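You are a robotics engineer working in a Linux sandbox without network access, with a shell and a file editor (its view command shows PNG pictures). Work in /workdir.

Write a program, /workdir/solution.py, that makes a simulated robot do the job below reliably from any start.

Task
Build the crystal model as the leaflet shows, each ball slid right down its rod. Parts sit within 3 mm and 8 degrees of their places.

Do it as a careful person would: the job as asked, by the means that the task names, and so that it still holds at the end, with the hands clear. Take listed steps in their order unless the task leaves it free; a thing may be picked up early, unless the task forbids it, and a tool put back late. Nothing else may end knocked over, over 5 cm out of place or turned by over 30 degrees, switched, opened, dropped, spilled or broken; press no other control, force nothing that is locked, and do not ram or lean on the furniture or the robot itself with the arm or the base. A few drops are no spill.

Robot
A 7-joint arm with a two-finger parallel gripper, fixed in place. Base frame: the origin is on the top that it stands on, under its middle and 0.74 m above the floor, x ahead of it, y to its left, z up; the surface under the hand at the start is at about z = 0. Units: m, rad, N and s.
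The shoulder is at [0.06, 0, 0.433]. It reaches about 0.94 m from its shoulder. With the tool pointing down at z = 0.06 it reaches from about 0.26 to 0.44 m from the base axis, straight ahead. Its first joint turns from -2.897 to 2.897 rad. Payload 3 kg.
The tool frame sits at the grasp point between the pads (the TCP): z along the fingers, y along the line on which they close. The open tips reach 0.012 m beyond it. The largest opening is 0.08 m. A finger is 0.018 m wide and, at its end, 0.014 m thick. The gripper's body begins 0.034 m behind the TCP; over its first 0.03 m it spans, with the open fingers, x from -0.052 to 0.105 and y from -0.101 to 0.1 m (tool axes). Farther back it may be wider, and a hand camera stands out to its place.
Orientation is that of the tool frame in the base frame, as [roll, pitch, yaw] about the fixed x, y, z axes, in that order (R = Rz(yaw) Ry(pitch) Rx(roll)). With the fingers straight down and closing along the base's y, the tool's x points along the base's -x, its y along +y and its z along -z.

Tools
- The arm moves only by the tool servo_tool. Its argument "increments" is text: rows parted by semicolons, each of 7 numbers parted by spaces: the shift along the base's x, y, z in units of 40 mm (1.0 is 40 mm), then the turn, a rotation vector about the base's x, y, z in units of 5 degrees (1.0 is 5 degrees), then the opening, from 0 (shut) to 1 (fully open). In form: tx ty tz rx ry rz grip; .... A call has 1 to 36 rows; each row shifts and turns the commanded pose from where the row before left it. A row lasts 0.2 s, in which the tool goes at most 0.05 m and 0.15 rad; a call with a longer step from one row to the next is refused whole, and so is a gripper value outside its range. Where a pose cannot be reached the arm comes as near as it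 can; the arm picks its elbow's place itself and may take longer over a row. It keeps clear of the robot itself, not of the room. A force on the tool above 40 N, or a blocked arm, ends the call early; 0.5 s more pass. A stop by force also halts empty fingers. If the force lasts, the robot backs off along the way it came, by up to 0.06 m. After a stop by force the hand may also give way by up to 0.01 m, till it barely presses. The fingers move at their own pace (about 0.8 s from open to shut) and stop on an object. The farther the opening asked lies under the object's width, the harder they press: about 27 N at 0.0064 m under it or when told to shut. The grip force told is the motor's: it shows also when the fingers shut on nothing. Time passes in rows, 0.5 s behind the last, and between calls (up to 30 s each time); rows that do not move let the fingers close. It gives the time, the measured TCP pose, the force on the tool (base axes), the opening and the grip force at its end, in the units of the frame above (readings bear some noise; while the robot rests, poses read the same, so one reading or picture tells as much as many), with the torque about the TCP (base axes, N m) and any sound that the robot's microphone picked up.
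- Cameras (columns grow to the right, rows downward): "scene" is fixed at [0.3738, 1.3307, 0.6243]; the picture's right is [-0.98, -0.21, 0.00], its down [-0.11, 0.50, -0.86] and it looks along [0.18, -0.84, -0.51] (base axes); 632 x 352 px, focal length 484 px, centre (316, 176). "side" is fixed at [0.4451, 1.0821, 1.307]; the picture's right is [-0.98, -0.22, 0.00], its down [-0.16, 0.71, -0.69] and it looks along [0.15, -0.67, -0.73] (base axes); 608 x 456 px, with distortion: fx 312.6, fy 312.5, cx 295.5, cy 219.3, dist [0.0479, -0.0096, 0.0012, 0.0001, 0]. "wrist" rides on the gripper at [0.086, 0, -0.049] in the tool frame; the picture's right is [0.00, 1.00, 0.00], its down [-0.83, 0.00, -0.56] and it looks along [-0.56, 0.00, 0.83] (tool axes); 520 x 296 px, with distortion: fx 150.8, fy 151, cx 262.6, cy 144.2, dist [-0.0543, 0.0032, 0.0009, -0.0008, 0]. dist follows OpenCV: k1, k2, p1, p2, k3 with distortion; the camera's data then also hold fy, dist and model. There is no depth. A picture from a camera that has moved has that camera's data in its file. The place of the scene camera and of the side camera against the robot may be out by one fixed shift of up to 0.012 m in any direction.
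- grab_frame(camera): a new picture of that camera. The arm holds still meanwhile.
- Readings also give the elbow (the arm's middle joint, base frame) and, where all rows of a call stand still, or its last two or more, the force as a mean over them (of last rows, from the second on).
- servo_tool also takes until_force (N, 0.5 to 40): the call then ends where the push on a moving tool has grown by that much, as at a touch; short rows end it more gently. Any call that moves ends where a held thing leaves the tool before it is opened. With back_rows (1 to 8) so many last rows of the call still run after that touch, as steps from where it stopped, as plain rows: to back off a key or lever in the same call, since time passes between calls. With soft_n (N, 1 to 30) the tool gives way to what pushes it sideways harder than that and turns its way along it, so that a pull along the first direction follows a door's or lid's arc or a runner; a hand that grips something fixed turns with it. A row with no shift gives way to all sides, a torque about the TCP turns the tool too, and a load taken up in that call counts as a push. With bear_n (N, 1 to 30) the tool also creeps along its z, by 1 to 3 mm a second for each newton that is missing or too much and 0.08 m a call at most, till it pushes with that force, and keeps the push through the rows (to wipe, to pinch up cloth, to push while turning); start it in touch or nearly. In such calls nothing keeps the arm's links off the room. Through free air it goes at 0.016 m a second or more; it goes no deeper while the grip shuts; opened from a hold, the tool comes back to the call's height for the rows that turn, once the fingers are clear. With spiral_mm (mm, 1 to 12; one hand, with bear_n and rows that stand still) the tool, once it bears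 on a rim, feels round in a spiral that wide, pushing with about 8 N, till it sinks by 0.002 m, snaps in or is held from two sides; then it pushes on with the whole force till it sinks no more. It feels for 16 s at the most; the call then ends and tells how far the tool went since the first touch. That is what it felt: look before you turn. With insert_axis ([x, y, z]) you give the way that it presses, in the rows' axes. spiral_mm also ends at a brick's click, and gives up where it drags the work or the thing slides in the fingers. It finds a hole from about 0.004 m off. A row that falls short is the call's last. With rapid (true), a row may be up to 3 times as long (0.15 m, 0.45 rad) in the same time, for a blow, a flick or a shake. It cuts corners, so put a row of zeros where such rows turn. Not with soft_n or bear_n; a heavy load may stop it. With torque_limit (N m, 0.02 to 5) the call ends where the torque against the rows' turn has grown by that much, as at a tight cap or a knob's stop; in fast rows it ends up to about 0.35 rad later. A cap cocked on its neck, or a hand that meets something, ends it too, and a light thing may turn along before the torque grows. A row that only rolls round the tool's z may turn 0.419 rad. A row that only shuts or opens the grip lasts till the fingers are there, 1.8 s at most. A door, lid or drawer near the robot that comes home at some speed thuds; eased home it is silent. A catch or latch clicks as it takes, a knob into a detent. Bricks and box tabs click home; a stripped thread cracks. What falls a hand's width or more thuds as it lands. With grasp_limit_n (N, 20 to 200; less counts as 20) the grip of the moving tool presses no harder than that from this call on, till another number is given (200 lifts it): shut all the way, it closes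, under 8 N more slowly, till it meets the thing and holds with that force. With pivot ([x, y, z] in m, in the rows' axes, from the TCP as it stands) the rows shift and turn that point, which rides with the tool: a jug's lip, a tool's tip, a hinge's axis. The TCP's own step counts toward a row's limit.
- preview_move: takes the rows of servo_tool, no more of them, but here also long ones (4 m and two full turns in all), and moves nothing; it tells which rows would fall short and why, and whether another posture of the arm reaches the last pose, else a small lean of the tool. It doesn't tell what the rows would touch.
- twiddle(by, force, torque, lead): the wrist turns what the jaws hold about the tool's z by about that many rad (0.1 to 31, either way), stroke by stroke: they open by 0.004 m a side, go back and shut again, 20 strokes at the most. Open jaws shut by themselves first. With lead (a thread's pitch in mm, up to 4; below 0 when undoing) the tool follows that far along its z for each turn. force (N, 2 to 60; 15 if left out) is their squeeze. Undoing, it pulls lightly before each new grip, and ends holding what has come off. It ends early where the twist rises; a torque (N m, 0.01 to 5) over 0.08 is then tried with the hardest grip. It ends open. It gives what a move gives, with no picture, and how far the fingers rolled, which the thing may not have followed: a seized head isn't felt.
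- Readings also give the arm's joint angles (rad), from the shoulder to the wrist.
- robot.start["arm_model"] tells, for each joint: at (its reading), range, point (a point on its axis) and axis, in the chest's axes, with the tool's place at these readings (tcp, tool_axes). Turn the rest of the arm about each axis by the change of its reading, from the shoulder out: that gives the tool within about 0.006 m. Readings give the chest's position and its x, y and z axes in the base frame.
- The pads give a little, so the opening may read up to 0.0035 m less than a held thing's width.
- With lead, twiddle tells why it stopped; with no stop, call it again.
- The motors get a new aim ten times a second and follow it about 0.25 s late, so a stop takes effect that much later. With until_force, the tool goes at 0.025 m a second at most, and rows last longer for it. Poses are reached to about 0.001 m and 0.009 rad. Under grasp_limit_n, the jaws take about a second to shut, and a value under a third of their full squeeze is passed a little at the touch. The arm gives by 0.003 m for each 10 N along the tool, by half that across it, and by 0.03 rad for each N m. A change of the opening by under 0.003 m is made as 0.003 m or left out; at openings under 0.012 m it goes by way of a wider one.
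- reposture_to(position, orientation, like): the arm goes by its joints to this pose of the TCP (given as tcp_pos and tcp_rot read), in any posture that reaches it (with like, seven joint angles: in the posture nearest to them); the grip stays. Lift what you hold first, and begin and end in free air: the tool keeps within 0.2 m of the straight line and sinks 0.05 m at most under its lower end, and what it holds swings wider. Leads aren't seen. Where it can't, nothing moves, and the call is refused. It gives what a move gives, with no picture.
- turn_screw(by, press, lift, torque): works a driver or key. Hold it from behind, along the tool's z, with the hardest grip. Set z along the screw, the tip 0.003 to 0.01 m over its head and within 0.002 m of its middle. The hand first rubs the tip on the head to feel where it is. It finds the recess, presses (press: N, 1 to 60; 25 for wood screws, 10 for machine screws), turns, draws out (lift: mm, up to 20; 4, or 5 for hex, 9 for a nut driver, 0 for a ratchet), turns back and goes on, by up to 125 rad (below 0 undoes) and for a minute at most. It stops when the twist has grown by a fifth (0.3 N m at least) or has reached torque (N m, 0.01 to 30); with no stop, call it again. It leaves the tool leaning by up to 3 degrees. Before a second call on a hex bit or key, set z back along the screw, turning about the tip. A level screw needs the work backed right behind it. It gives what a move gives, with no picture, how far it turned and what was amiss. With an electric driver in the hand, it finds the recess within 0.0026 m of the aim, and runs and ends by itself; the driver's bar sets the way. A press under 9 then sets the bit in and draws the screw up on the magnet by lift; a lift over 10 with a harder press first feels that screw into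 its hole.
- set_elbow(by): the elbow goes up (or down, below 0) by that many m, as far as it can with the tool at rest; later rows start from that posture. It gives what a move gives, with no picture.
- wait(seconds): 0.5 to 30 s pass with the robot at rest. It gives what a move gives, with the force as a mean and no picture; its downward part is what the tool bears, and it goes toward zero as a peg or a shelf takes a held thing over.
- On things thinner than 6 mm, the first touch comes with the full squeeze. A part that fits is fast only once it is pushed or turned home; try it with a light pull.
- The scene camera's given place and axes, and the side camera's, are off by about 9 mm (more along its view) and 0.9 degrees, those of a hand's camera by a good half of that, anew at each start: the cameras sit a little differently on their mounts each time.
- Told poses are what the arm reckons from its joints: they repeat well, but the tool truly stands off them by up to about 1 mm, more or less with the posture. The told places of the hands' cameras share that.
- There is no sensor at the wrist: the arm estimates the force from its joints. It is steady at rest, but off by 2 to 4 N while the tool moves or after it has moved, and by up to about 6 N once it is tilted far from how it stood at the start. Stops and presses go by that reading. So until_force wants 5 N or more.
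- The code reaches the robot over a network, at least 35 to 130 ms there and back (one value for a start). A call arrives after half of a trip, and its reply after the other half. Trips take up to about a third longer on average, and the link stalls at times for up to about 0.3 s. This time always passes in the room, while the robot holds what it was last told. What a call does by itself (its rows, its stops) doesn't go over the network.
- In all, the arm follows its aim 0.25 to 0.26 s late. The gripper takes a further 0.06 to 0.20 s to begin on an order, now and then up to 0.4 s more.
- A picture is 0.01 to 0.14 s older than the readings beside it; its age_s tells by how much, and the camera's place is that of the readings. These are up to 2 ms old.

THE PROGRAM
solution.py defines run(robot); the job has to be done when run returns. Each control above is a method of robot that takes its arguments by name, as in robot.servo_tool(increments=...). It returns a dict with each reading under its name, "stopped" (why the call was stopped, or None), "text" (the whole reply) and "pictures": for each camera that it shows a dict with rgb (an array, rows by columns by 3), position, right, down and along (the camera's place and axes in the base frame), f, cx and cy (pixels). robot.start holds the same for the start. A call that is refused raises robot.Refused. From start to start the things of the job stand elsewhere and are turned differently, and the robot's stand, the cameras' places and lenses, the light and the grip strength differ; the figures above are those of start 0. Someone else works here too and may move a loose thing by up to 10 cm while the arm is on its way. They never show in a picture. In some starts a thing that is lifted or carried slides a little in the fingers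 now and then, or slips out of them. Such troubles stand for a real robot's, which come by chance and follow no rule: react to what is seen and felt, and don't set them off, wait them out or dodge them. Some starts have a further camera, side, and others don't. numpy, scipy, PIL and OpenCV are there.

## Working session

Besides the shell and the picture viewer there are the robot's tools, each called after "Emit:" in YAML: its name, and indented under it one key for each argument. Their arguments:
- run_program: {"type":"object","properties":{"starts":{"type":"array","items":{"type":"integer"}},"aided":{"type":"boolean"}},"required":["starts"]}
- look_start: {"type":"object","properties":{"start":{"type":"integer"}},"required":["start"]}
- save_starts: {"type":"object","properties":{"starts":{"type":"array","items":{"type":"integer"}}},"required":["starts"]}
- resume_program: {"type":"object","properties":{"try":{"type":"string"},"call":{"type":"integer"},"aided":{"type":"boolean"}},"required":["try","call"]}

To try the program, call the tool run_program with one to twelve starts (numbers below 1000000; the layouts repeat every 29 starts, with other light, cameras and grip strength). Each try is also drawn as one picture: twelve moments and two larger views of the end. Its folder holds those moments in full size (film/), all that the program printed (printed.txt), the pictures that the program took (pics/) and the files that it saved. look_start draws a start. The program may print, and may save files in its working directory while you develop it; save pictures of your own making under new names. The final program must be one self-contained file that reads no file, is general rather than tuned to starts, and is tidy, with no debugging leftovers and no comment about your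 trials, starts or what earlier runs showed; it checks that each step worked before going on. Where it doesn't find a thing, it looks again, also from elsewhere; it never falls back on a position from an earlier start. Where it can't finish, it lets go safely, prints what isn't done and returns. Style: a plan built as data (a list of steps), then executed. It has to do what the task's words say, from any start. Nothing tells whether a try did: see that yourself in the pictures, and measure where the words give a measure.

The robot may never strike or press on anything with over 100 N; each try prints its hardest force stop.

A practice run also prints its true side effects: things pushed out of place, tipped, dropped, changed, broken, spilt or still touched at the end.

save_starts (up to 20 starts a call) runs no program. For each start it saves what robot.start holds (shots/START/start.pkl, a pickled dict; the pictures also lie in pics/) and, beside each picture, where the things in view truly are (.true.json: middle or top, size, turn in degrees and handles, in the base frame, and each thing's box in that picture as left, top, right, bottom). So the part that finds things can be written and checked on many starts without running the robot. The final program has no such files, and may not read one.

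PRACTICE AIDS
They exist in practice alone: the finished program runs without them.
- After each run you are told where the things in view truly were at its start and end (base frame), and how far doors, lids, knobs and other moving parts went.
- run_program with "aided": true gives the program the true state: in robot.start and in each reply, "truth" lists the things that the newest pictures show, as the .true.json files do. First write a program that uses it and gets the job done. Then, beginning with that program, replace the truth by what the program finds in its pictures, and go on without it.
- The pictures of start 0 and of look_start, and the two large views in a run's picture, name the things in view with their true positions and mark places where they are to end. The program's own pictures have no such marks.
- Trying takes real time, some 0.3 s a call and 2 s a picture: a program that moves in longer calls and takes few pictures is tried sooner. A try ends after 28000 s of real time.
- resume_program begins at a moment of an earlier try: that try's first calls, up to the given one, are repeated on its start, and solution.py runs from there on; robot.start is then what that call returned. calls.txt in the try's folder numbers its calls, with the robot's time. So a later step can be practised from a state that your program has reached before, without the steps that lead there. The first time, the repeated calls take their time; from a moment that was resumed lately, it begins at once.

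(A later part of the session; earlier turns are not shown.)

```bash
cd /workdir && sed -n 1,520p solution.py
```

```text
"""Builds the crystal model of the leaflet, with the wrist camera as the only eye."""
from collections import Counter
from contextlib import suppress
from dataclasses import dataclass, replace
from functools import cached_property
from itertools import product

import cv2
import numpy as np
from scipy import ndimage
from scipy.optimize import least_squares
from scipy.spatial.transform import Rotation, Slerp


# ---------------------------------------------------------------- the kit and the plan (m)

@dataclass(frozen=True)
class Kind:
    """A bored ball. Its ends lie `below` and `above` the ball's centre, and the pads take it at `hold`."""
    name: str
    colour: str
    below: float
    above: float
    hold: float

    @property
    def radius(self):
        return RADIUS[self.colour]

    @property
    def stemmed(self):
        return self.above > self.radius

    @property
    def reversible(self):
        return self.above == self.below

    def depth(self, rise):
        """How far the part reaches under its ball's centre, when its axis has this upward share."""
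        ends = np.maximum(self.below * rise, -self.above * rise) + STEM_RADIUS * np.sqrt(1.000001 - rise ** 2)
        return np.maximum(ends, self.radius * (np.abs(rise) < 0.9))


@dataclass(frozen=True)
class Step:
    """A part goes on one of these rods, where its ball ends at this height."""
    kind: Kind
    rods: tuple
    height: float
    where: str


RADIUS = {"red": 0.015, "green": 0.018, "blue": 0.013}
BALL_HEIGHTS = {"red": 0.02, "green": 0.023, "blue": 0.04}
STEM_RADIUS, ROD_RADIUS, BORE_RADIUS = 0.0063, 0.0023, 0.003
COUNTERSINK_RADIUS, COUNTERSINK_DEPTH = 0.0045, 0.002
RED = Kind("red ball", "red", 0.0135, 0.0135, 0.0)
BLUE = Kind("two-stemmed blue ball", "blue", 0.0415, 0.0415, 0.025)
LONG_GREEN = Kind("long-stemmed green ball", "green", 0.0165, 0.0935, 0.07)
GREEN = Kind("plain green ball", "green", 0.0165, 0.0165, 0.0)

PLATE_HALF, PLATE_FOOT, PLATE_TOP, PITCH = 0.085, 0.005, 0.020, 0.055
TIPS = np.array([[0, 0, 0.176]]
                + [[x * PITCH, y * PITCH, 0.120] for x, y in ((1, 0), (0, 1), (-1, 0), (0, -1))]
                + [[x * PITCH, y * PITCH, 0.176] for x, y in ((1, 1), (-1, 1), (-1, -1), (1, -1))])
COLLARS = np.array([0.026] + 4 * [0.081] + 4 * [0.022])
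CENTRE, FACES, CORNERS = (0,), (1, 2, 3, 4), (5, 6, 7, 8)
TRAY_HALF, TRAY_TOP = np.array([0.115, 0.07]), 0.008
PEGS = np.array([[x, y, top] for x in (-0.087, -0.029, 0.029, 0.087) for y, top in ((-0.025, 0.022), (0.041, 0.03))])
LEAFLET_WIDTH, LEAFLET_SLOPE, LEAFLET_TOP, FURNITURE_TOP = 0.42, 1.5, 0.28, 0.165

PLAN = ([Step(RED, CENTRE, 0.038, "the foot of the centre rod"),
         Step(BLUE, CENTRE, 0.093, "the centre rod"),
         Step(RED, CENTRE, 0.148, "the top of the centre rod")]
        + 4 * [Step(RED, FACES, 0.093, "a short rod")]
        + 4 * [Step(LONG_GREEN, CORNERS, 0.038, "the foot of a corner rod")]
        + 4 * [Step(GREEN, CORNERS, 0.148, "the top of a corner rod")])


# ---------------------------------------------------------------- vectors

UP = np.array([0.0, 0.0, 1.0])
LEVEL = np.array([1.0, 1.0, 0.0])


def length(v):
    return np.linalg.norm(v, axis=-1)


def unit(v):
    return v / np.maximum(length(v), 1e-12)[..., None]


def dot(a, b):
    return (a * b).sum(-1)


def angle_between(a, b):
    return np.arccos(np.clip(dot(a, b), -1, 1))


def across(d):
    """Two unit vectors square to d and to each other."""
    a = unit(np.cross(d, np.where(np.abs(d[..., :1]) < 0.8, [1.0, 0.0, 0.0], [0.0, 1.0, 0.0])))
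    return a, np.cross(d, a)


def circle(d, count):
    """Unit vectors all round the direction d, along a new last-but-one axis."""
    a, b = across(d)
    around = np.linspace(0, 2 * np.pi, count, endpoint=False)[:, None]
    return np.cos(around) * a[..., None, :] + np.sin(around) * b[..., None, :]


def heading(angle):
    angle = np.asarray(angle, float)
    return np.stack([np.cos(angle), np.sin(angle), np.zeros_like(angle)], -1)


def azimuth(v):
    return np.arctan2(v[..., 1], v[..., 0])


def turn(vector):
    return Rotation.from_rotvec(vector).as_matrix()


def turn_onto(a, b):
    """The shortest turn that takes the direction a to b."""
    return turn(unit(np.cross(a, b)) * angle_between(a, b))


# ---------------------------------------------------------------- pictures

def told_axes(picture):
    return Rotation.from_matrix(np.column_stack([picture["right"], picture["down"], picture["along"]])).as_matrix()


def tool_pose(reply):
    return np.array(reply["tcp_pos"], float), Rotation.from_euler("xyz", reply["tcp_rot"]).as_matrix()


class Mount:
    """How the camera's told pose follows from the tool's, and the `error` (shift, turn) that is found in it."""

    def __init__(self):
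        self.slopes, self.offsets, self.turns = [0.1 * np.eye(6)[3:]], [np.zeros(3)], []
        self.place, self.shift, self.axes = np.zeros(3), np.zeros(3), np.eye(3)
        self.error = np.zeros(6)

    def learn(self, picture, place, axes):
        """The camera is told to be at `place` on the tool, and off that by one `shift` in the base frame."""
        self.slopes.append(np.hstack([axes, np.eye(3)]))
        self.offsets.append(picture["position"] - place)
        self.turns.append(axes.T @ told_axes(picture))
        fit = np.linalg.lstsq(np.vstack(self.slopes), np.concatenate(self.offsets), rcond=None)[0]
        self.place, self.shift, self.axes = fit[:3], fit[3:], Rotation.from_matrix(self.turns).mean().as_matrix()


class View:
    """A wrist picture with the poses of the camera and the tool."""

    def __init__(self, picture, mount):
        raw = np.asarray(picture["rgb"], np.float32)
        self.rgb = cv2.GaussianBlur(raw, (0, 0), 0.5)
        self.light = cv2.GaussianBlur((raw / 255) ** 2.2, (0, 0), 0.5)
        self.mount = mount
        self.position, self.told_axes = np.asarray(picture["position"], float), told_axes(picture)
        self.f = float(picture["f"])
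        self.lens = np.array([[self.f, 0, picture["cx"]], [0, picture.get("fy", self.f), picture["cy"]], [0, 0, 1]])
        self.dist = np.asarray(picture.get("dist", np.zeros(5)), float)

    @cached_property
    def masks(self):
        return {colour: is_colour(self.rgb, colour).astype(np.float32) for colour in RADIUS}

    @cached_property
    def shade(self):
        return np.log(self.light.sum(-1) + 0.003)

    @cached_property
    def slope(self):
        smooth = cv2.GaussianBlur(np.log(self.rgb + 3), (0, 0), 0.7)
        return length(np.concatenate(np.gradient(smooth, axis=(0, 1)), -1)) / np.sqrt(3)

    @cached_property
    def chroma(self):
        """Log strength of the colour, which highlights don't change."""
        return np.log(np.ptp(self.light, axis=-1) + 0.002)

    @property
    def told_place(self):
        return self.position - self.mount.shift

    @property
    def tool_axes(self):
        return self.told_axes @ self.mount.axes.T

    @property
    def tool_place(self):
        return self.told_place - self.tool_axes @ self.mount.place

    @property
    def place(self):
        return self.told_place + self.told_axes @ self.mount.error[:3]

    @property
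    def axes(self):
        return self.told_axes @ turn(self.mount.error[3:])

    def pixel(self, points):
        """The width of a pixel at these points."""
        return length(points - self.place) / self.f

    def project(self, points):
        """Pixels of points in the base frame; far off the picture for those it can't see."""
        c = (points - self.place) @ self.axes
        depth = np.maximum(c[..., 2], 1e-6)
        x, y = c[..., 0] / depth, c[..., 1] / depth
        r2 = np.minimum(x * x + y * y, 7.0)
        k1, k2, p1, p2, k3 = self.dist
        gain = 1 + r2 * (k1 + r2 * (k2 + r2 * k3))
        u = x * gain + 2 * p1 * x * y + p2 * (r2 + 2 * x * x)
        v = y * gain + 2 * p2 * x * y + p1 * (r2 + 2 * y * y)
        uv = np.stack([u, v], -1) * np.diag(self.lens)[:2] + self.lens[:2, 2] - 0.5
        return np.where((r2 < 7.0)[..., None], uv, -99.0)

    def rays(self, uv):
        flat = cv2.undistortPointsIter(np.asarray(uv, float).reshape(-1, 1, 2) + 0.5, self.lens, self.dist,
                                       None, None, (cv2.TERM_CRITERIA_COUNT, 20, 0)).reshape(-1, 2)
        return unit(np.column_stack([flat, np.ones(len(flat))])) @ self.axes.T

    def frames(self, points):
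        uv = self.project(points)
        return ((uv >= 1) & (uv <= np.array(self.rgb.shape[1::-1]) - 2)).all(-1)

    def shows(self, points, blobs=()):
        """Which points lie in the picture, behind neither the hand nor a blob (x, y, z, radius)."""
        eye = (self.place - self.tool_place) @ self.tool_axes
        ray = (points - self.place) @ self.tool_axes
        share = (eye[0] + 0.011) / np.maximum(-ray[..., 0], 1e-9)
        y, z = eye[1] + share * ray[..., 1], eye[2] + share * ray[..., 2]
        seen = self.frames(points) & ~((share < 1) & (z < 0.016) & ((np.abs(y) < 0.075) | (z < -0.025)))
        if len(blobs):
            ray, to = unit(points - self.place), blobs[:, :3] - self.place
            along = ray @ to.T
            near = dot(to, to) - along ** 2 < (blobs[:, 3] + 2 * along / self.f) ** 2
            seen &= ~(near & (along > 0) & (along < length(points - self.place)[..., None])).any(-1)
        return seen

    def sample(self, image, points):
        uv = self.project(points)
        where = [uv[..., 1].ravel(), uv[..., 0].ravel()]
        planes = image[None] if image.ndim == 2 else image.transpose(2, 0, 1)
        values = np.stack([ndimage.map_coordinates(plane, where, order=1, mode="nearest") for plane in planes], -1)
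        return values.reshape(uv.shape[:-1] + image.shape[2:])


def is_colour(rgb, colour):
    r, g, b = rgb[..., 0], rgb[..., 1], rgb[..., 2]
    if colour == "red":
        return (r > 1.8 * g + 6) & (r > 1.8 * b + 6)
    if colour == "green":
        return (g > 1.35 * r + 5) & (g > 1.2 * b + 4)
    return (b > 1.4 * r + 6) & (b > 1.25 * g + 4)


def peak(curves, where, span=7):
    """The middle of each curve's highest hump, among the places `where`."""
    near = np.abs(np.arange(curves.shape[-1]) - curves.argmax(-1)[..., None]) <= span
    weight = np.maximum(curves - 0.4 * curves.max(-1, keepdims=True), 0) * near + 1e-12
    return dot(weight, where) / weight.sum(-1)


# ---------------------------------------------------------------- balls in one picture

@dataclass
class Sighting:
    """The outline of a ball in one view: a cone with its axis in the camera's frame."""
    view: View
    colour: str
    axis: np.ndarray
    angle: float
    support: float

    @property
    def ray(self):
        return self.view.axes @ self.axis

    @property
    def distance(self):
        return RADIUS[self.colour] / np.sin(self.angle)

    @property
    def centre(self):
        return self.view.place + self.ray * self.distance

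    def at_height(self, z):
        return self.view.place + self.ray * (z - self.view.place[2]) / self.ray[2]

    def miss(self, point):
        return length(np.cross(point - self.view.place, self.ray))

    def fits(self, centre, tolerance):
        """Whether a ball at this centre has the direction and the size that were seen."""
        return self.miss(centre) < tolerance and abs(length(centre - self.view.place) / self.distance - 1) < 0.15


def rim_points(view, ray, angle, colour, reach):
    """Rays on the ball's rim, searched within `reach` pixels of the given cone."""
    outward = circle(ray, 64)
    steps = np.arange(-reach - 2.5, reach + 2.51, 0.25)
    angles = angle + steps / view.f
    points = view.place + np.cos(angles)[:, None] * ray + np.sin(angles)[:, None] * outward[:, None]
    profiles = view.sample(view.rgb, points)
    slopes = length(np.diff(view.sample(view.light, points), axis=1))
    coloured = is_colour(profiles, colour)
    found = []
    for k in np.flatnonzero(view.frames(points).all(1)):
        ends = np.flatnonzero(coloured[k, :-1] & ~coloured[k, 1:])
        ends = ends[(ends >= 7) & (ends < len(steps) - 10)]
        if not len(ends):
            continue
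        end = ends[np.argmin(np.abs(steps[ends]))]
        inner, outer = profiles[k, end - 7:end - 3].mean(0), profiles[k, end + 7:end + 11].mean(0)
        if length(outer - inner) > 25 and is_colour(inner, colour) and not is_colour(outer, colour):
            edge = angle + peak(slopes[k, end - 5:end + 10], steps[end - 5:end + 10] + 0.125) / view.f
            found.append(np.cos(edge) * ray + np.sin(edge) * outward[k])
    return np.array(found)


def fit_cone(rays, angle, pixel):
    """The cone of about that angle on which most of the rays lie."""
    picks = np.random.default_rng(0).integers(len(rays), size=(200, 3))
    picks = rays[picks[(np.diff(np.sort(picks), axis=1) > 1).all(1)]]
    axes = np.cross(picks[:, 1] - picks[:, 0], picks[:, 2] - picks[:, 0])
    axes = unit(axes * np.sign(dot(axes, picks[:, 0]))[:, None])
    angles = angle_between(axes, picks[:, 0])
    misses = (angle_between(axes[:, None], rays) - angles[:, None]) / pixel
    score = np.exp(-(misses / 0.4) ** 2).sum(1) * (np.abs(angles / angle - 1) < 0.25)
    if not len(score) or score.max() < 8:
        return None
    miss = misses[np.argmax(score)]
    for _ in range(4):
        weight = np.exp(-(miss / 0.6) ** 2)
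        plane = np.linalg.lstsq(rays * weight[:, None], weight, rcond=None)[0]
        axis, angle = unit(plane), np.arccos(min(1 - 1e-9, 1 / length(plane)))
        miss = (angle_between(rays, axis) - angle) / pixel
    return axis, angle, (np.abs(miss) < 0.55).sum() / 64


def sight(view, centre, colour, reach=3.0):
    """Measures the ball that is expected at `centre`, or gives None."""
    distance = length(centre - view.place)
    if distance < 2 * RADIUS[colour] or not view.frames(centre):
        return None
    ray, angle = unit(centre - view.place), np.arcsin(RADIUS[colour] / distance)
    for span in (reach, 1.5):
        rim = rim_points(view, ray, angle, colour, span)
        cone = fit_cone(rim, angle, 1 / view.f) if len(rim) >= 16 else None
        if cone is None:
            return None
        ray, angle, support = cone
    return Sighting(view, colour, ray @ view.axes, angle, support) if support > 0.33 else None


def ball_cover(view, centres, colour):
    """How well the colour fills the outline of a ball at each of these places, and ends there."""
    ring = RADIUS[colour] * circle(unit(centres - view.place), 16)
    cover = [view.sample(view.masks[colour], centres[:, None] + size * ring).mean(1) for size in (0.5, 0.8, 1.35)]
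    return 0.3 * cover[0] + 0.7 * cover[1] - 0.8 * cover[2]


def find_balls(view, colour, height=0.025):
    """All balls of a colour that lie at about this height."""
    rows, columns = np.nonzero(cv2.morphologyEx(view.masks[colour], cv2.MORPH_CLOSE, np.ones((7, 7))))
    keep = (rows + columns) % 2 == 0
    if not keep.any():
        return []
    rays = view.rays(np.column_stack([columns[keep], rows[keep]]))
    rays = rays[rays[:, 2] < -0.3]
    distances = (height - view.place[2]) / rays[:, 2]
    centres = view.place + rays * distances[:, None]
    score, found = ball_cover(view, centres, colour) * in_reach(centres), []
    for _ in range(24):
        if score.max(initial=0) < 0.4:
            break
        best = np.argmax(score)
        angle = RADIUS[colour] / distances[best]
        score[rays @ rays[best] > np.cos(0.9 * angle)] = 0
        seen = sight(view, centres[best], colour, reach=max(2.5, 0.3 * view.f * angle))
        if seen and abs(seen.angle - angle) < 0.7 / view.f + 0.14 * seen.angle:
            if all(angle_between(seen.ray, other.ray) > 0.6 * seen.angle for other in found):
                found.append(seen)
    return found


def sight_balls(view, colours=tuple(RADIUS)):
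    return [seen for colour in colours for seen in find_balls(view, colour, BALL_HEIGHTS[colour])]


# ---------------------------------------------------------------- the arm's geometry

SHOULDER = np.array([0.06, 0.0, 0.433])
UPPER_ARM, FOREARM, WRIST_OFFSET, HAND_LENGTH = 0.3266, 0.3928, 0.088, 0.2068
UPPER_ARM_BEND, FOREARM_BEND = 0.2554, 0.2116
ROLL_RANGE = (-3.45, 1.9)
# While a part is carried, the arm picks its elbow's place itself; the wrist goes round the hand by up to this much.
DRIFTS = (-0.45, 0.45)
# Spheres that make up the forearm: (to the left of the wrist, back from it, radius)
FOREARM_BLOBS = np.array([[0, 0, 0.065], [0.082, 0, 0.07], [0.075, 0.07, 0.07],
                          [0.02, 0.08, 0.065], [0.06, 0.15, 0.07], [0, 0.22, 0.075]])


def tool_axes(yaw, tilt):
    """Tool frames with the camera's side toward `yaw` and the fingers leaning that way by `tilt`."""
    yaw, tilt = np.broadcast_arrays(yaw, tilt)
    level, sin, cos = heading(yaw), np.sin(tilt)[..., None], np.cos(tilt)[..., None]
    x, z = level * cos + UP * sin, level * sin - UP * cos
    return np.stack([x, np.cross(z, x), z], -1)


def bearing(point):
    return azimuth(point - SHOULDER)


def reach_of(point):
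    return length((point - SHOULDER) * LEVEL)


def in_reach(point):
    return (reach_of(point) > 0.42) & (reach_of(point) < 0.96)


def polar(reach, angle, height):
    return SHOULDER * LEVEL + reach * heading(angle) + height * UP


@dataclass
class Posture:
    """Elbow-up postures, with the centres of FOREARM_BLOBS; `ease` is below zero where a joint runs out."""
    joints: np.ndarray
    forearm: np.ndarray
    ease: np.ndarray


def posture_for(place, axes):
    """The wrist lies off the hand's axis, in the plane of the forearm; that side is found by halving."""
    x, z = axes[..., 0], axes[..., 2]
    flange = place - HAND_LENGTH * z
    ahead = unit(np.cross(np.cross(UP, heading(bearing(flange))), -z))
    aside, side = np.cross(z, ahead), np.zeros(flange.shape[:-1] + (1,))
    for step in 0.5 ** np.arange(11):
        out = np.cos(side) * ahead + np.sin(side) * aside
        wrist = flange - WRIST_OFFSET * out
        swing, span = bearing(wrist), length(wrist - SHOULDER)
        held = np.minimum(span, UPPER_ARM + FOREARM - 1e-6)
        line = np.arctan2(reach_of(wrist), wrist[..., 2] - SHOULDER[2])
        upper = line - np.arccos(np.clip((UPPER_ARM ** 2 + held ** 2 - FOREARM ** 2) / (2 * UPPER_ARM * held), -1, 1))
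        lower = line + np.arccos(np.clip((FOREARM ** 2 + held ** 2 - UPPER_ARM ** 2) / (2 * FOREARM * held), -1, 1))
        lower = lower + FOREARM_BEND
        along = heading(swing) * np.sin(lower)[..., None] + UP * np.cos(lower)[..., None]
        side = side + step * np.where(dot(np.cross(z, out), along) > 0, 1, -1)[..., None]
    hinge, level = np.cross(out, z), np.cross(UP, heading(swing))
    twist = np.arctan2(dot(np.cross(level, hinge), along), dot(level, hinge))
    bend = np.arctan2(dot(along, out), dot(along, z))
    roll = np.arctan2(dot(np.cross(-out, x), z), dot(-out, x))
    roll = np.where(roll > 2.35, roll - 2 * np.pi, roll)
    joints = np.stack([swing, upper - UPPER_ARM_BEND, 0 * swing, lower - upper + UPPER_ARM_BEND, twist, bend, roll], -1)
    forearm = wrist[..., None, :] + FOREARM_BLOBS[:, :2] @ np.stack([hinge, -along], -2)
    ease = np.min([(0.718 - span) / 0.018, (bend - 0.1) / 0.15, (1.7 - np.abs(twist)) / 0.4,
                   (roll - ROLL_RANGE[0]) / 0.1, (ROLL_RANGE[1] - roll) / 0.1], axis=0)
    return Posture(joints, forearm, ease)


# ---------------------------------------------------------------- moving

FULL_OPENING, ROW_TIME = 0.08, 0.2
CARRY_SPEED, TURN_SPEED = 0.1, 0.5


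def durations(places, axes, speed):
    """The time from each of these poses to the next."""
    turns = Rotation.from_matrix(axes[1:] @ axes[:-1].transpose(0, 2, 1)).magnitude()
    return np.maximum(length(np.diff(places, axis=0)) / speed, turns / TURN_SPEED)


class Arm:
    """Moves the tool and keeps the newest readings. `aim` is the pose that the motors were last told."""

    def __init__(self, robot):
        self.robot = robot
        self.opening = FULL_OPENING
        self.read(robot.start)
        self.aim = self.place, self.axes

    def read(self, reply):
        self.reply = reply
        self.place, self.axes = tool_pose(reply)
        self.width = float(reply["gripper_width"])
        if reply["stopped"]:
            self.aim = self.place, self.axes
        return not reply["stopped"]

    def rows(self, steps, **limits):
        grip = self.opening / FULL_OPENING
        rows = [" ".join(f"{v:.5f}" for v in (*shift / 0.04, *np.degrees(spin) / 5, grip)) for shift, spin in steps]
        return all(self.read(self.robot.servo_tool(increments=";".join(rows[k:k + 36]), **limits))
                   for k in range(0, len(rows), 36))

    def follow(self, places, axes, speed, rest=0, **limits):
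        """Goes through these poses at an even pace, and then stays for `rest` rows; False where it was stopped."""
        places, axes = np.array([self.aim[0], *places]), np.array([self.aim[1], *axes])
        times = np.r_[0, np.cumsum(durations(places, axes, speed) + 1e-6)]
        ticks = np.r_[np.linspace(0, times[-1], int(times[-1] / ROW_TIME) + 2), np.full(rest, times[-1])]
        shifts = np.diff([np.interp(ticks, times, column) for column in places.T]).T
        turns = Slerp(times, Rotation.from_matrix(axes))(ticks)
        self.aim = places[-1], axes[-1]
        return self.rows(zip(shifts, (turns[1:] * turns[:-1].inv()).as_rotvec()), **limits)
```

```bash
cd /workdir && sed -n 520,980p solution.py
```

```text
    def line(self, place, axes=None, speed=0.15, rest=0, **limits):
        """Goes straight to a pose; False where it was stopped."""
        start, axes = self.aim[0], self.aim[1] if axes is None else axes
        arrived = self.follow([place], [axes], speed, rest, **limits)
        if not arrived and "on the row's line" in self.reply["stopped"]:
            self.aim = start + unit(place - start) * dot(self.place - start, unit(place - start)), axes
        return arrived

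    def swing(self, place, axes):
        """Goes by the joints to a pose, elbow up. Only for high places in free air."""
        try:
            reply = self.robot.reposture_to(position=place.tolist(), like=posture_for(place, axes).joints.tolist(),
                                            orientation=Rotation.from_matrix(axes).as_euler("xyz").tolist())
        except self.robot.Refused:
            return False
        self.aim = place, axes
        return self.read(reply)

    def grip(self, opening):
        self.opening = min(opening, FULL_OPENING)
        return self.rows([(np.zeros(3), np.zeros(3))])

    def rest(self, seconds=0.5):
        return self.read(self.robot.wait(seconds=seconds))


# ---------------------------------------------------------------- parts in several pictures

@dataclass(eq=False)
class Part:
    """`axis` runs along the bore toward the upper end (None while unknown); the pads take it `hold` along that."""
    kind: Kind
    centre: np.ndarray
    axis: np.ndarray
    hold: float = 0.0

    @property
    def upright(self):
        return self.axis is not None and self.axis[2] > np.cos(np.radians(12 if self.kind.stemmed else 20))

    @property
    def mouth(self):
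        return self.centre - self.kind.below * self.axis

    @property
    def grip_point(self):
        return self.centre + self.hold * self.axis if self.hold else self.centre

    @property
    def width(self):
        return 2 * (STEM_RADIUS if self.hold else self.kind.radius)

    def moved(self, place, axes):
        """This part, given in a frame at (place, axes), in the outer frame."""
        return replace(self, centre=place + axes @ self.centre, axis=None if self.axis is None else axes @ self.axis)

    def within(self, place, axes):
        return self.moved(-place @ axes, axes.T)

    def blobs(self):
        """Spheres (x, y, z, radius) that make up the part."""
        blobs = [[*self.centre, self.kind.radius]]
        if self.kind.stemmed and self.axis is not None:
            for along in np.linspace(-self.kind.below + 0.003, self.kind.above - 0.003, 14):
                blobs.append([*(self.centre + along * self.axis), STEM_RADIUS + 0.001])
        return np.array(blobs)


def triangulate(sightings):
    """The centre that fits the sightings' directions and sizes best."""
    matrix, target = np.zeros((3, 3)), np.zeros(3)
    for seen in sightings:
        along = np.outer(seen.ray, seen.ray)
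        weight = (np.eye(3) - along + along * seen.angle ** 2) * (seen.support * seen.angle) ** 2
        matrix, target = matrix + weight, target + weight @ seen.centre
    return np.linalg.solve(matrix, target)


def group_sightings(sightings, tolerance):
    """Sorts sightings into groups that show the same ball from different places."""
    def backing(point, colour):
        miss = length(np.cross(point - eyes, rays))
        near = [k for k in np.argsort(-miss) if miss[k] < tolerance and free[k] and sightings[k].colour == colour]
        return list({id(sightings[k].view): k for k in near}.values())

    eyes, rays = np.array([s.view.place for s in sightings]), np.array([s.ray for s in sightings])
    seeds = [(k, s.at_height(z)) for k, s in enumerate(sightings)
             for z in ((0.019, 0.046) if s.colour == "blue" else (0.019,))]
    free, groups = np.ones(len(sightings), bool), []
    while free.any():
        group = max((backing(point, sightings[k].colour) for k, point in seeds if free[k]),
                    key=lambda members: sum(sightings[k].support for k in members))
        if len(group) < 2:
            break
        group = max(group, backing(triangulate([sightings[k] for k in group]), sightings[group[0]].colour), key=len)
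        free[group] = False
        groups.append([sightings[k] for k in group])
    return groups


def locate_ball(views, colour, centre):
    """Refines the centre of a ball that is about there; gives it with the views' total support."""
    for tolerance in (0.012, 0.004):
        sightings = [sight(view, centre, colour) for view in views]
        group = [seen for seen in sightings if seen and seen.fits(centre, tolerance)]
        centre = triangulate(group) if group else centre
    return centre, sum(seen.support for seen in group)


def locate_balls(views, sightings):
    """Colours and centres of the balls on the bench that several views agree on, the surest first."""
    guesses = [(group[0].colour, triangulate(group)) for group in group_sightings(sightings, 0.006)]
    guesses += [(seen.colour, seen.centre) for seen in sightings if seen.colour == "blue" and seen.support > 0.55]
    found = []
    for colour, guess in guesses:
        others = np.array([other for _, _, other in found]).reshape(-1, 3)
        if length(others - guess).min(initial=1) > 0.015:
            centre, support = locate_ball(views, colour, guess)
            if support > 1.6 and 0.006 < centre[2] < 0.06 and length(others - centre).min(initial=1) > 0.015:
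                found.append((support, colour, centre))
    return [ball[1:] for ball in sorted(found, key=lambda ball: -ball[0])]


def calibrate(mount, sightings):
    """Finds the error of the camera's mount from plain colour balls seen from several poses."""
    sightings = [s for s in sightings if s.support > 0.6 and s.colour != "blue"]
    for tolerance in (0.02, 0.008):
        groups = [g for g in group_sightings(sightings, tolerance) if len(g) > 2]
        if len(groups) < 4:
            return False
        seen = [s for g in groups for s in g]
        ball = np.array([k for k, g in enumerate(groups) for _ in g])
        places, axes = np.array([s.view.told_place for s in seen]), np.array([s.view.told_axes for s in seen])
        first, second = across(np.array([s.axis for s in seen]))
        angles, radii = np.array([s.angle for s in seen]), np.array([RADIUS[s.colour] for s in seen])
        on_tray = np.array([TRAY_TOP + (RED if g[0].colour == "red" else GREEN).below for g in groups])

        def misfit(x):
            centres = x[6:].reshape(-1, 3)
            c = (np.einsum("nij,ni->nj", axes, centres[ball] - places) - x[:3]) @ turn(x[3:6])
            pixels = np.array([dot(unit(c), first), dot(unit(c), second), radii / length(c) - np.sin(angles)])
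            return np.concatenate([pixels.ravel() * seen[0].view.f / 0.2, (centres[:, 2] - on_tray) / 0.0008,
                                   x[:6] / np.repeat([0.02, 0.05], 3)])

        x = np.concatenate([mount.error] + [triangulate(g) for g in groups])
        for loss in ("soft_l1", "cauchy"):
            x = least_squares(misfit, x, loss=loss, x_scale="jac", max_nfev=60).x
        mount.error = x[:6]
    return True


def directions(about, spread, step):
    """Directions within `spread` of `about`, some `step` apart."""
    count = int(4 * np.pi / step ** 2 * (1 - np.cos(spread)) / 2) + 1
    k = np.arange(count)
    z = 1 - (1 - np.cos(spread)) * k / count
    a, b = across(about)
    around = k[:, None] * np.pi * (3 - 5 ** 0.5)
    return z[:, None] * about + np.sqrt(1 - z * z)[:, None] * (np.cos(around) * a + np.sin(around) * b)


def mouth_match(view, kind, centre, axes):
    """How well the picture shows the bore's mouth, if it lay along each of these axes; NaN where hidden."""
    mouth, around = (centre + kind.above * axes)[:, None], circle(axes, 16)
    eye = unit(view.place - mouth)
    facing = dot(eye, axes[:, None])
    if kind.stemmed:
        outer, inner, end = (view.sample(view.shade, mouth + radius * around)
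                             for radius in (STEM_RADIUS + 0.0006, STEM_RADIUS - 0.0006, 0.005))
        hole = view.sample(view.shade, mouth - 0.0007 * axes[:, None] + 0.002 * around)
        match = np.minimum(np.abs(outer - inner), 0.3) + 0.6 * np.clip(end - hole, -0.3, 0.3)
    else:
        # The dark spot is what shows of the bore through the countersink.
        rim = COUNTERSINK_DEPTH * (eye / np.maximum(facing, 0.3)[..., None] - axes[:, None]) + BORE_RADIUS * around
        rim = mouth + rim * np.minimum(1, COUNTERSINK_RADIUS / length(rim))[..., None]
        out = 1.2 * view.pixel(centre) * unit(np.cross(np.roll(rim, -1, 1) - np.roll(rim, 1, 1), eye))
        match = np.clip(view.sample(view.chroma, rim + out) - view.sample(view.chroma, rim - out), -1, 1)
    visible = facing > (0.2 if kind.stemmed else 0.35 + 70 * view.pixel(centre))
    return np.where((visible & view.frames(mouth))[:, 0], match.mean(1), np.nan)


def stem_match(views, kind, centre, axes, blobs=()):
    """For stems along each of these axes: the share of the ball that they hide as they should, less the rest."""
    channel = list(RADIUS).index(kind.colour)
    root = np.sqrt(kind.radius ** 2 - STEM_RADIUS ** 2)
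    grid = np.stack(np.meshgrid(*2 * [np.linspace(-1, 1, 21)]), -1).reshape(-1, 2)
    grid = grid[length(grid) <= 1]
    score = np.zeros(len(axes))
    for view in views:
        eye, pixel = unit(view.place - centre), view.pixel(centre)
        disc = (kind.radius - 1.2 * pixel) * grid @ np.array(across(eye))
        disc = disc[view.shows(centre + disc + 0.7 * kind.radius * eye, blobs)]
        light = view.sample(view.light, centre + disc)
        grey = np.clip((0.52 - light[:, channel] / (light.sum(-1) + 1e-4)) / 0.1, -1, 1)
        for stems in (axes, -axes) if kind.reversible else (axes,):
            side, facing = unit(np.cross(stems, eye)), (stems @ eye)[:, None]
            x, y = np.cross(eye, side) @ disc.T, np.abs(side @ disc.T)
            arc, slant = np.sqrt(np.maximum(STEM_RADIUS ** 2 - y * y, 0)), np.sqrt(1.0001 - facing ** 2)
            inside = np.minimum(STEM_RADIUS - y, x - root * slant + facing * arc)
            inside = np.minimum(inside, kind.above * slant + facing * arc - x)
            score += (np.clip(0.5 + inside / pixel, 0, 1) * (facing > -0.3)) @ grey / len(grid)
    return score / max(len(views), 1)


def stem_outline(views, kind, centre, axes, blobs):
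    """How clearly stems along each of these axes stand out, on both sides, as grey bars on what lies behind."""
    along = np.linspace(kind.radius + 0.005, kind.above - 0.004, 8)
    along = np.concatenate([along, -along]) if kind.reversible else along
    points, blobs = centre + along[:, None] * axes[:, None], np.vstack([blobs, [*centre, kind.radius]])
    total = count = 0
    for view in views:
        side, blur = unit(np.cross(axes[:, None], points - view.place)), view.pixel(centre)
        offsets = np.array([-1, 1])[:, None] * [STEM_RADIUS + 1.2 * blur, max(0.7 * STEM_RADIUS - 0.7 * blur, 0)]
        tints = np.log(view.sample(view.rgb, points + offsets[..., None, None, None] * side) + 10)
        steps = length(tints[:, 0] - tints[:, 1]).min(0) * (np.ptp(tints[:, 1].mean(0), axis=-1) < 0.2)
        clear = view.shows(points, blobs)
        total, count = total + np.minimum(steps, 0.25) * clear, count + clear
    scores = total / (count + 0.5)
    return 0.5 * scores.mean(1) + 0.5 * np.percentile(scores, 25, axis=1)


def stem_signs(views, kind, centre, axes, blobs):
    return 3 * stem_match(views, kind, centre, axes, blobs) + stem_outline(views, kind, centre, axes, blobs)


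def nearest_views(views, centre, blobs=()):
    return sorted((view for view in views if view.shows(centre, blobs)), key=lambda v: length(v.place - centre))[:6]


def standing_stem(colour, centre, views):
    """The stemmed part that stands upright with its ball here, or None."""
    kind = {"blue": BLUE, "green": LONG_GREEN}.get(colour)
    if kind and centre[2] > kind.below - 0.004:
        axes = np.vstack([UP, directions(UP, np.radians(110), 0.3)])
        match = stem_match(nearest_views(views, centre), kind, centre, axes)
        if match[0] > max(0.03, 0.7 * match.max()):
            return Part(kind, centre, UP)
    return None


def identify(colour, centre, views, blobs):
    """Tells which kind of part a ball belongs to, and how its bore lies."""
    views = nearest_views(views, centre, blobs)
    plain, stemmed = {"red": (RED, None), "green": (GREEN, LONG_GREEN), "blue": (None, BLUE)}[colour]
    if not views:
        return Part(plain or stemmed, centre, None)
    axes = directions(UP, np.radians(110), 0.07)
    if plain:
        holes = np.array([mouth_match(view, plain, centre, sign * axes) for view in views for sign in (1, -1)])
        holes = np.nansum(holes, 0) / (np.isfinite(holes).sum(0) + 1)
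        bore = axes[np.argmax(holes)] * np.sign(axes[np.argmax(holes), 2])
        if holes.max() > 0.25 and bore[2] > np.cos(np.radians(15)):
            return Part(plain, centre, UP)
    if stemmed:
        match = stem_signs(views, stemmed, centre, axes, blobs)
        if not plain or match.max() > 0.16:
            axes = directions(axes[np.argmax(match)], 0.2, 0.02)
            axis = axes[np.argmax(stem_signs(views, stemmed, centre, axes, blobs))]
            return Part(stemmed, centre, axis if plain else axis * np.sign(axis[2]))
    return Part(plain, centre, bore if holes.max() > 0.2 else None)


def examine(view, held):
    """Measures anew a part that is in the hand (tool frame); None where its ball isn't seen."""
    kind, steps = held.kind, (0.02 + 0.8 * held.hold) * np.linspace(-1, 1, 41)
    shifts = np.stack(np.meshgrid(steps, steps[16:25] if held.hold else 0, steps), -1).reshape(-1, 3)
    centres = view.tool_place + (held.centre + shifts) @ view.tool_axes.T
    score = ball_cover(view, centres, kind.colour) * view.frames(centres) - 4 * length(shifts * [1, 2, 1])
    seen = sight(view, centres[np.argmax(score)], kind.colour, 5.0)
    if not seen or length(centres - seen.centre).min() > 0.004:
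        return None
    before = held.moved(view.tool_place, view.tool_axes)
    now = replace(before, centre=seen.centre)
    if held.hold:
        now.hold = length(before.grip_point - now.centre)
        if length(np.cross(now.centre - before.centre, before.axis)) > 0.0018:
            now.axis = unit(before.grip_point - now.centre)
    if now.axis is not None and (held.hold or not kind.stemmed):
        now.axis = bore_axis(view, now)
    return now.within(view.tool_place, view.tool_axes)


def bore_axis(view, part):
    """The bore's direction in a close view: the part's own, unless the mouth is clearly seen elsewhere."""
    kind, about = part.kind, part.axis
    if kind.stemmed:
        closing = view.tool_axes[:, 1]
        if abs((part.centre - view.tool_place) @ closing) < 0.003:
            about = unit(about - (about @ closing) * closing)
        axes = turn(np.arange(-0.008, 0.008, 0.0002)[:, None] / kind.above * closing) @ about
    else:
        axes = directions(about, 0.7, 0.025)
    match = np.nan_to_num(mouth_match(view, kind, part.centre, axes))
    if match.max() < (0.28 if kind.stemmed else 0.45):
        return about
    near = length(axes - axes[np.argmax(match)]) * kind.above < 0.003
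    axis = unit(np.maximum(match - 0.8 * match.max(), 0) * near @ axes)
    return axis if length(axis - about) > (0.035 if kind.stemmed else 0.07) else about


# ---------------------------------------------------------------- the bench from above

class Chart:
    """A square grid on the bench round a middle point."""
    CELL, COUNT = 0.004, 320
    LEVELS = np.arange(0, 0.44, 0.008)

    def __init__(self, middle):
        self.corner = middle * LEVEL - self.CELL * self.COUNT / 2 * LEVEL
        x, y = np.meshgrid(np.arange(self.COUNT), np.arange(self.COUNT), indexing="ij")
        self.points = self.corner + self.CELL * np.stack([x, y, 0 * x], -1)

    def at(self, layer, points):
        """The values of a flat layer, or of one with a third axis for the LEVELS."""
        cells = ((points - self.corner) / [self.CELL, self.CELL, self.LEVELS[1]])[..., :layer.ndim]
        values = ndimage.map_coordinates(layer, cells.reshape(-1, layer.ndim).T, order=1, mode="nearest")
        return values.reshape(points.shape[:-1])

    def distances(self, tops):
        """How far each cell is, at each of the LEVELS, from columns of these heights; below zero within them."""
        def within(mask):
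            return np.minimum(cv2.distanceTransform(np.uint8(mask), cv2.DIST_L2, 5) * self.CELL, 1)

        levels = self.LEVELS.astype(np.float32)
        beside = np.stack([within(tops <= level) for level in levels], -1)
        return np.stack([np.hypot(beside[..., :k + 1], levels[k::-1]).min(-1)
                         - np.clip(tops - level, 0, within(tops > level)) for k, level in enumerate(levels)], -1)

    def tints(self, view, height):
        """Log brightness, redness and blueness of the plane at this height against the bench's; NaN where unseen."""
        points = self.points + height * UP
        rgb = np.log(view.sample(view.rgb, points) + 3)
        layer = np.stack([rgb[..., 1], rgb[..., 0] - rgb[..., 1], rgb[..., 2] - rgb[..., 1]], -1)
        seen = view.shows(points) & (unit(view.place - points)[..., 2] > 0.5)
        usual = layer[seen & (np.abs(reach_of(points) - 0.72) < 0.16) & (length(points - view.place) < 0.75)]
        if len(usual) < 500:
            return np.full_like(layer, np.nan)
        bench = np.median(usual[usual[:, 0] > np.percentile(usual[:, 0], 30)], 0)
        return np.where(seen[..., None], layer - bench, np.nan)

    def colours(self, views, height):
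        """The median of the views' tints."""
        layers = np.sort([self.tints(view, height) for view in views], 0)
        count = np.isfinite(layers).sum(0, keepdims=True)
        low, high = (np.take_along_axis(layers, np.maximum(k, 0), 0)[0] for k in ((count - 1) // 2, count // 2))
        return np.nan_to_num((low + high) / 2).astype(np.float32)

    def grounds(self, views, seeds):
        """For each view, where it shows the bare bench that reaches to the seeds, and where the floor beyond."""
        def patches(mask, sources):
            labels, _ = ndimage.label(ndimage.binary_erosion(mask, np.ones((3, 3))))
            seeded = (np.bincount(labels.ravel(), sources.ravel()) > 30) & (np.bincount(labels.ravel()) > 800)
            return ndimage.binary_dilation(seeded[labels] & (labels > 0), np.ones((5, 5)))

        tints, reach = np.array([self.tints(view, 0.0) for view in views]), reach_of(self.points)
        bright, red, blue = np.moveaxis(tints, -1, 0)
        even = np.array([view.sample(view.slope, self.points) < 0.035 for view in views])
        bench = even & (red - blue < 0.04) & (np.abs(blue) < 0.07) & (bright > -0.7)
        floor = even & (np.abs(tints - np.nanmedian(tints[:, reach > 1.05], (0, 1))) < [0.35, 0.035, 0.035]).all(-1)
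        return (np.array([patches(mask, seeds) for mask in bench]),
                np.array([patches(mask, reach > 0.9) for mask in floor]))

    def carve(self, views, grounds):
        """For each cell, the lowest height through which two views have seen the ground."""
        tops = np.full(self.points.shape[:2], np.inf)
        for height in self.LEVELS[self.LEVELS < 0.27][::-1]:
            through = 0
            for view, ground in zip(views, grounds):
                eye, gain = (view.place - self.corner)[1::-1] / self.CELL, 1 - height / view.place[2]
                shrink = np.column_stack([gain * np.eye(2), (1 - gain) * eye])
                through = through + cv2.warpAffine(ground.astype(np.float32), shrink, ground.shape) * (gain > 0.1)
            tops[through > 1.5] = height
        return tops

    def rectangles(self, layer, half, wanted):
        """The best places (score, middle, yaw) of rectangles in which the layer is higher than round about."""
        size = int((length(half) + 0.025) / self.CELL)
        local = self.CELL * np.stack(np.meshgrid(*2 * [np.arange(-size, size + 1)], indexing="ij"), -1)
        yaws, scores = np.arange(0, np.pi / 2 if half[0] == half[1] else np.pi, np.radians(3)), []
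        for yaw in yaws:
            x, y = np.moveaxis(local @ turn(yaw * UP)[:2, :2], -1, 0)
            sides = []
            for out, along, (far, wide) in ((x, y, half), (-x, y, half), (y, x, half[::-1]), (-y, x, half[::-1])):
                kernel = (far - out) * np.exp(-((out - far) / 0.008) ** 2) * (np.abs(along) < wide)
                inner, outer = np.maximum(kernel, 0), np.maximum(-kernel, 0)
                sides.append(cv2.filter2D(layer, -1, inner / inner.sum() - outer / outer.sum()))
            scores.append(0.5 * np.min(sides, 0) + 0.5 * np.mean(sides, 0))
        scores, found = np.array(scores) * (np.abs(reach_of(self.points) - 0.69) < 0.18), []
        for _ in range(wanted):
            k, i, j = np.unravel_index(np.argmax(scores), scores.shape)
            found.append((scores[k, i, j], self.points[i, j], yaws[k]))
            scores[:, length(self.points - self.points[i, j]) < 2 * half[1]] = 0
        return found


# ---------------------------------------------------------------- the model's base

def plate_marks(view, place, axes, blobs, reach):
    """Points on the plate's outline: (point, way across the edge, offset seen that way, weight)."""
    out = np.repeat(heading(np.arange(4) * np.pi / 2), 20, 0) @ axes.T
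    along = np.cross(axes[:, 2], out)
    points = place + PLATE_HALF * out + np.tile(np.linspace(-0.078, 0.078, 20), 4)[:, None] * along
    points = points + axes[:, 2] * np.where(dot(view.place - points, out) < 0, PLATE_TOP, PLATE_FOOT)[:, None]
    way = unit(np.cross(along, points - view.place))
    way *= np.sign(dot(way, out))[:, None]
    pixel = view.pixel(points)
    steps = np.arange(-reach - 2, reach + 2.1, 0.25)
    line = points[:, None] + (pixel[:, None] * steps)[..., None] * way[:, None]
    light = np.mean([view.sample(view.light, line + s * along[:, None]).sum(-1) for s in (-0.002, 0, 0.002)], 0)
    rise = np.diff(light, axis=1)
    first = np.argmax(np.diff(np.log(light + 0.01), axis=1), 1)
    rise = rise * (np.abs(np.arange(rise.shape[1]) - first[:, None] - 1) < 8)
    strength = rise.max(1) / (np.take_along_axis(light, first[:, None], 1)[:, 0] + 0.01)
    good = view.shows(points, blobs) & view.frames(line).all(1) & (strength > 0.06)
    offset = peak(rise, steps[:-1] + 0.125) * pixel
    return points[good], way[good], offset[good], 1 / (0.35 * pixel[good])


def rod_marks(view, place, axes, bare_from, blobs, reach):
    """Points on the middle lines of the rods where these are bare, in the form of plate_marks."""
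    local = np.array([[*tip[:2], z] for tip, low in zip(TIPS, bare_from)
                      for z in np.arange(tip[2] - 0.006, low + 0.004, -0.005)])
    points = place + local @ axes.T
    way = np.cross(axes[:, 2], unit(points - view.place))
    slant, way = length(way), unit(way)
    pixel = view.pixel(points)
    steps = np.arange(-reach - 1, reach + 1.1, 0.25)
    half = np.maximum(ROD_RADIUS, 1.1 * pixel)[:, None]
    edges = []
    for side in (-half, half):
        line = points[:, None] + (side + pixel[:, None] * steps)[..., None] * way[:, None]
        light = np.mean([view.sample(view.light, line + s * axes[:, 2]) for s in (-0.002, 0, 0.002)], 0)
        edges.append(length(np.diff(light, axis=1)) / (length(light).mean(1, keepdims=True) + 0.02))
    both = np.sqrt(edges[0] * edges[1])
    good = view.shows(points, blobs) & (slant > 0.25) & (both.max(1) > 0.035)
    offset = peak(both, steps[:-1] + 0.125, span=5) * pixel
    return points[good], way[good], offset[good], 1 / (0.4 * pixel[good])


def fit_base(views, place, axes, bare_from, blobs):
    """The base's pose refined on its edges and rods, and the share of the marks that agree with it."""
    for reach in (6.0, 3.0, 1.5, 1.5):
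        marks = [plate_marks(view, place, axes, b, reach) for view, b in zip(views, blobs)]
        if reach < 4:
            marks += [rod_marks(view, place, axes, bare_from, b, min(reach, 2.0)) for view, b in zip(views, blobs)]
        points, way, offset, weight = (np.concatenate(column) for column in zip(*marks))
        if len(points) < 20:
            return place, axes, 0.0
        slopes = np.hstack([way, np.cross(points - place, way)])
        lean = np.cross(axes[:, 2], UP)
        priors, wanted = np.eye(6)[2:5] / np.array([[0.001], [0.0012], [0.0012]]), np.r_[0, 0, -place[2], lean]
        change = np.zeros(6)
        for scale in (3 * reach, 2 * reach, reach, 1.5, 1.5):
            trust = weight / np.hypot(1, (offset - slopes @ change) * weight / scale)
            change = np.linalg.lstsq(np.vstack([slopes * trust[:, None], priors]),
                                     np.r_[offset * trust, priors @ wanted], rcond=None)[0]
        place, axes = place + change[:3], turn(change[3:]) @ axes
    return place, axes, np.mean(np.abs(offset - slopes @ change) * weight < 1.5)
```

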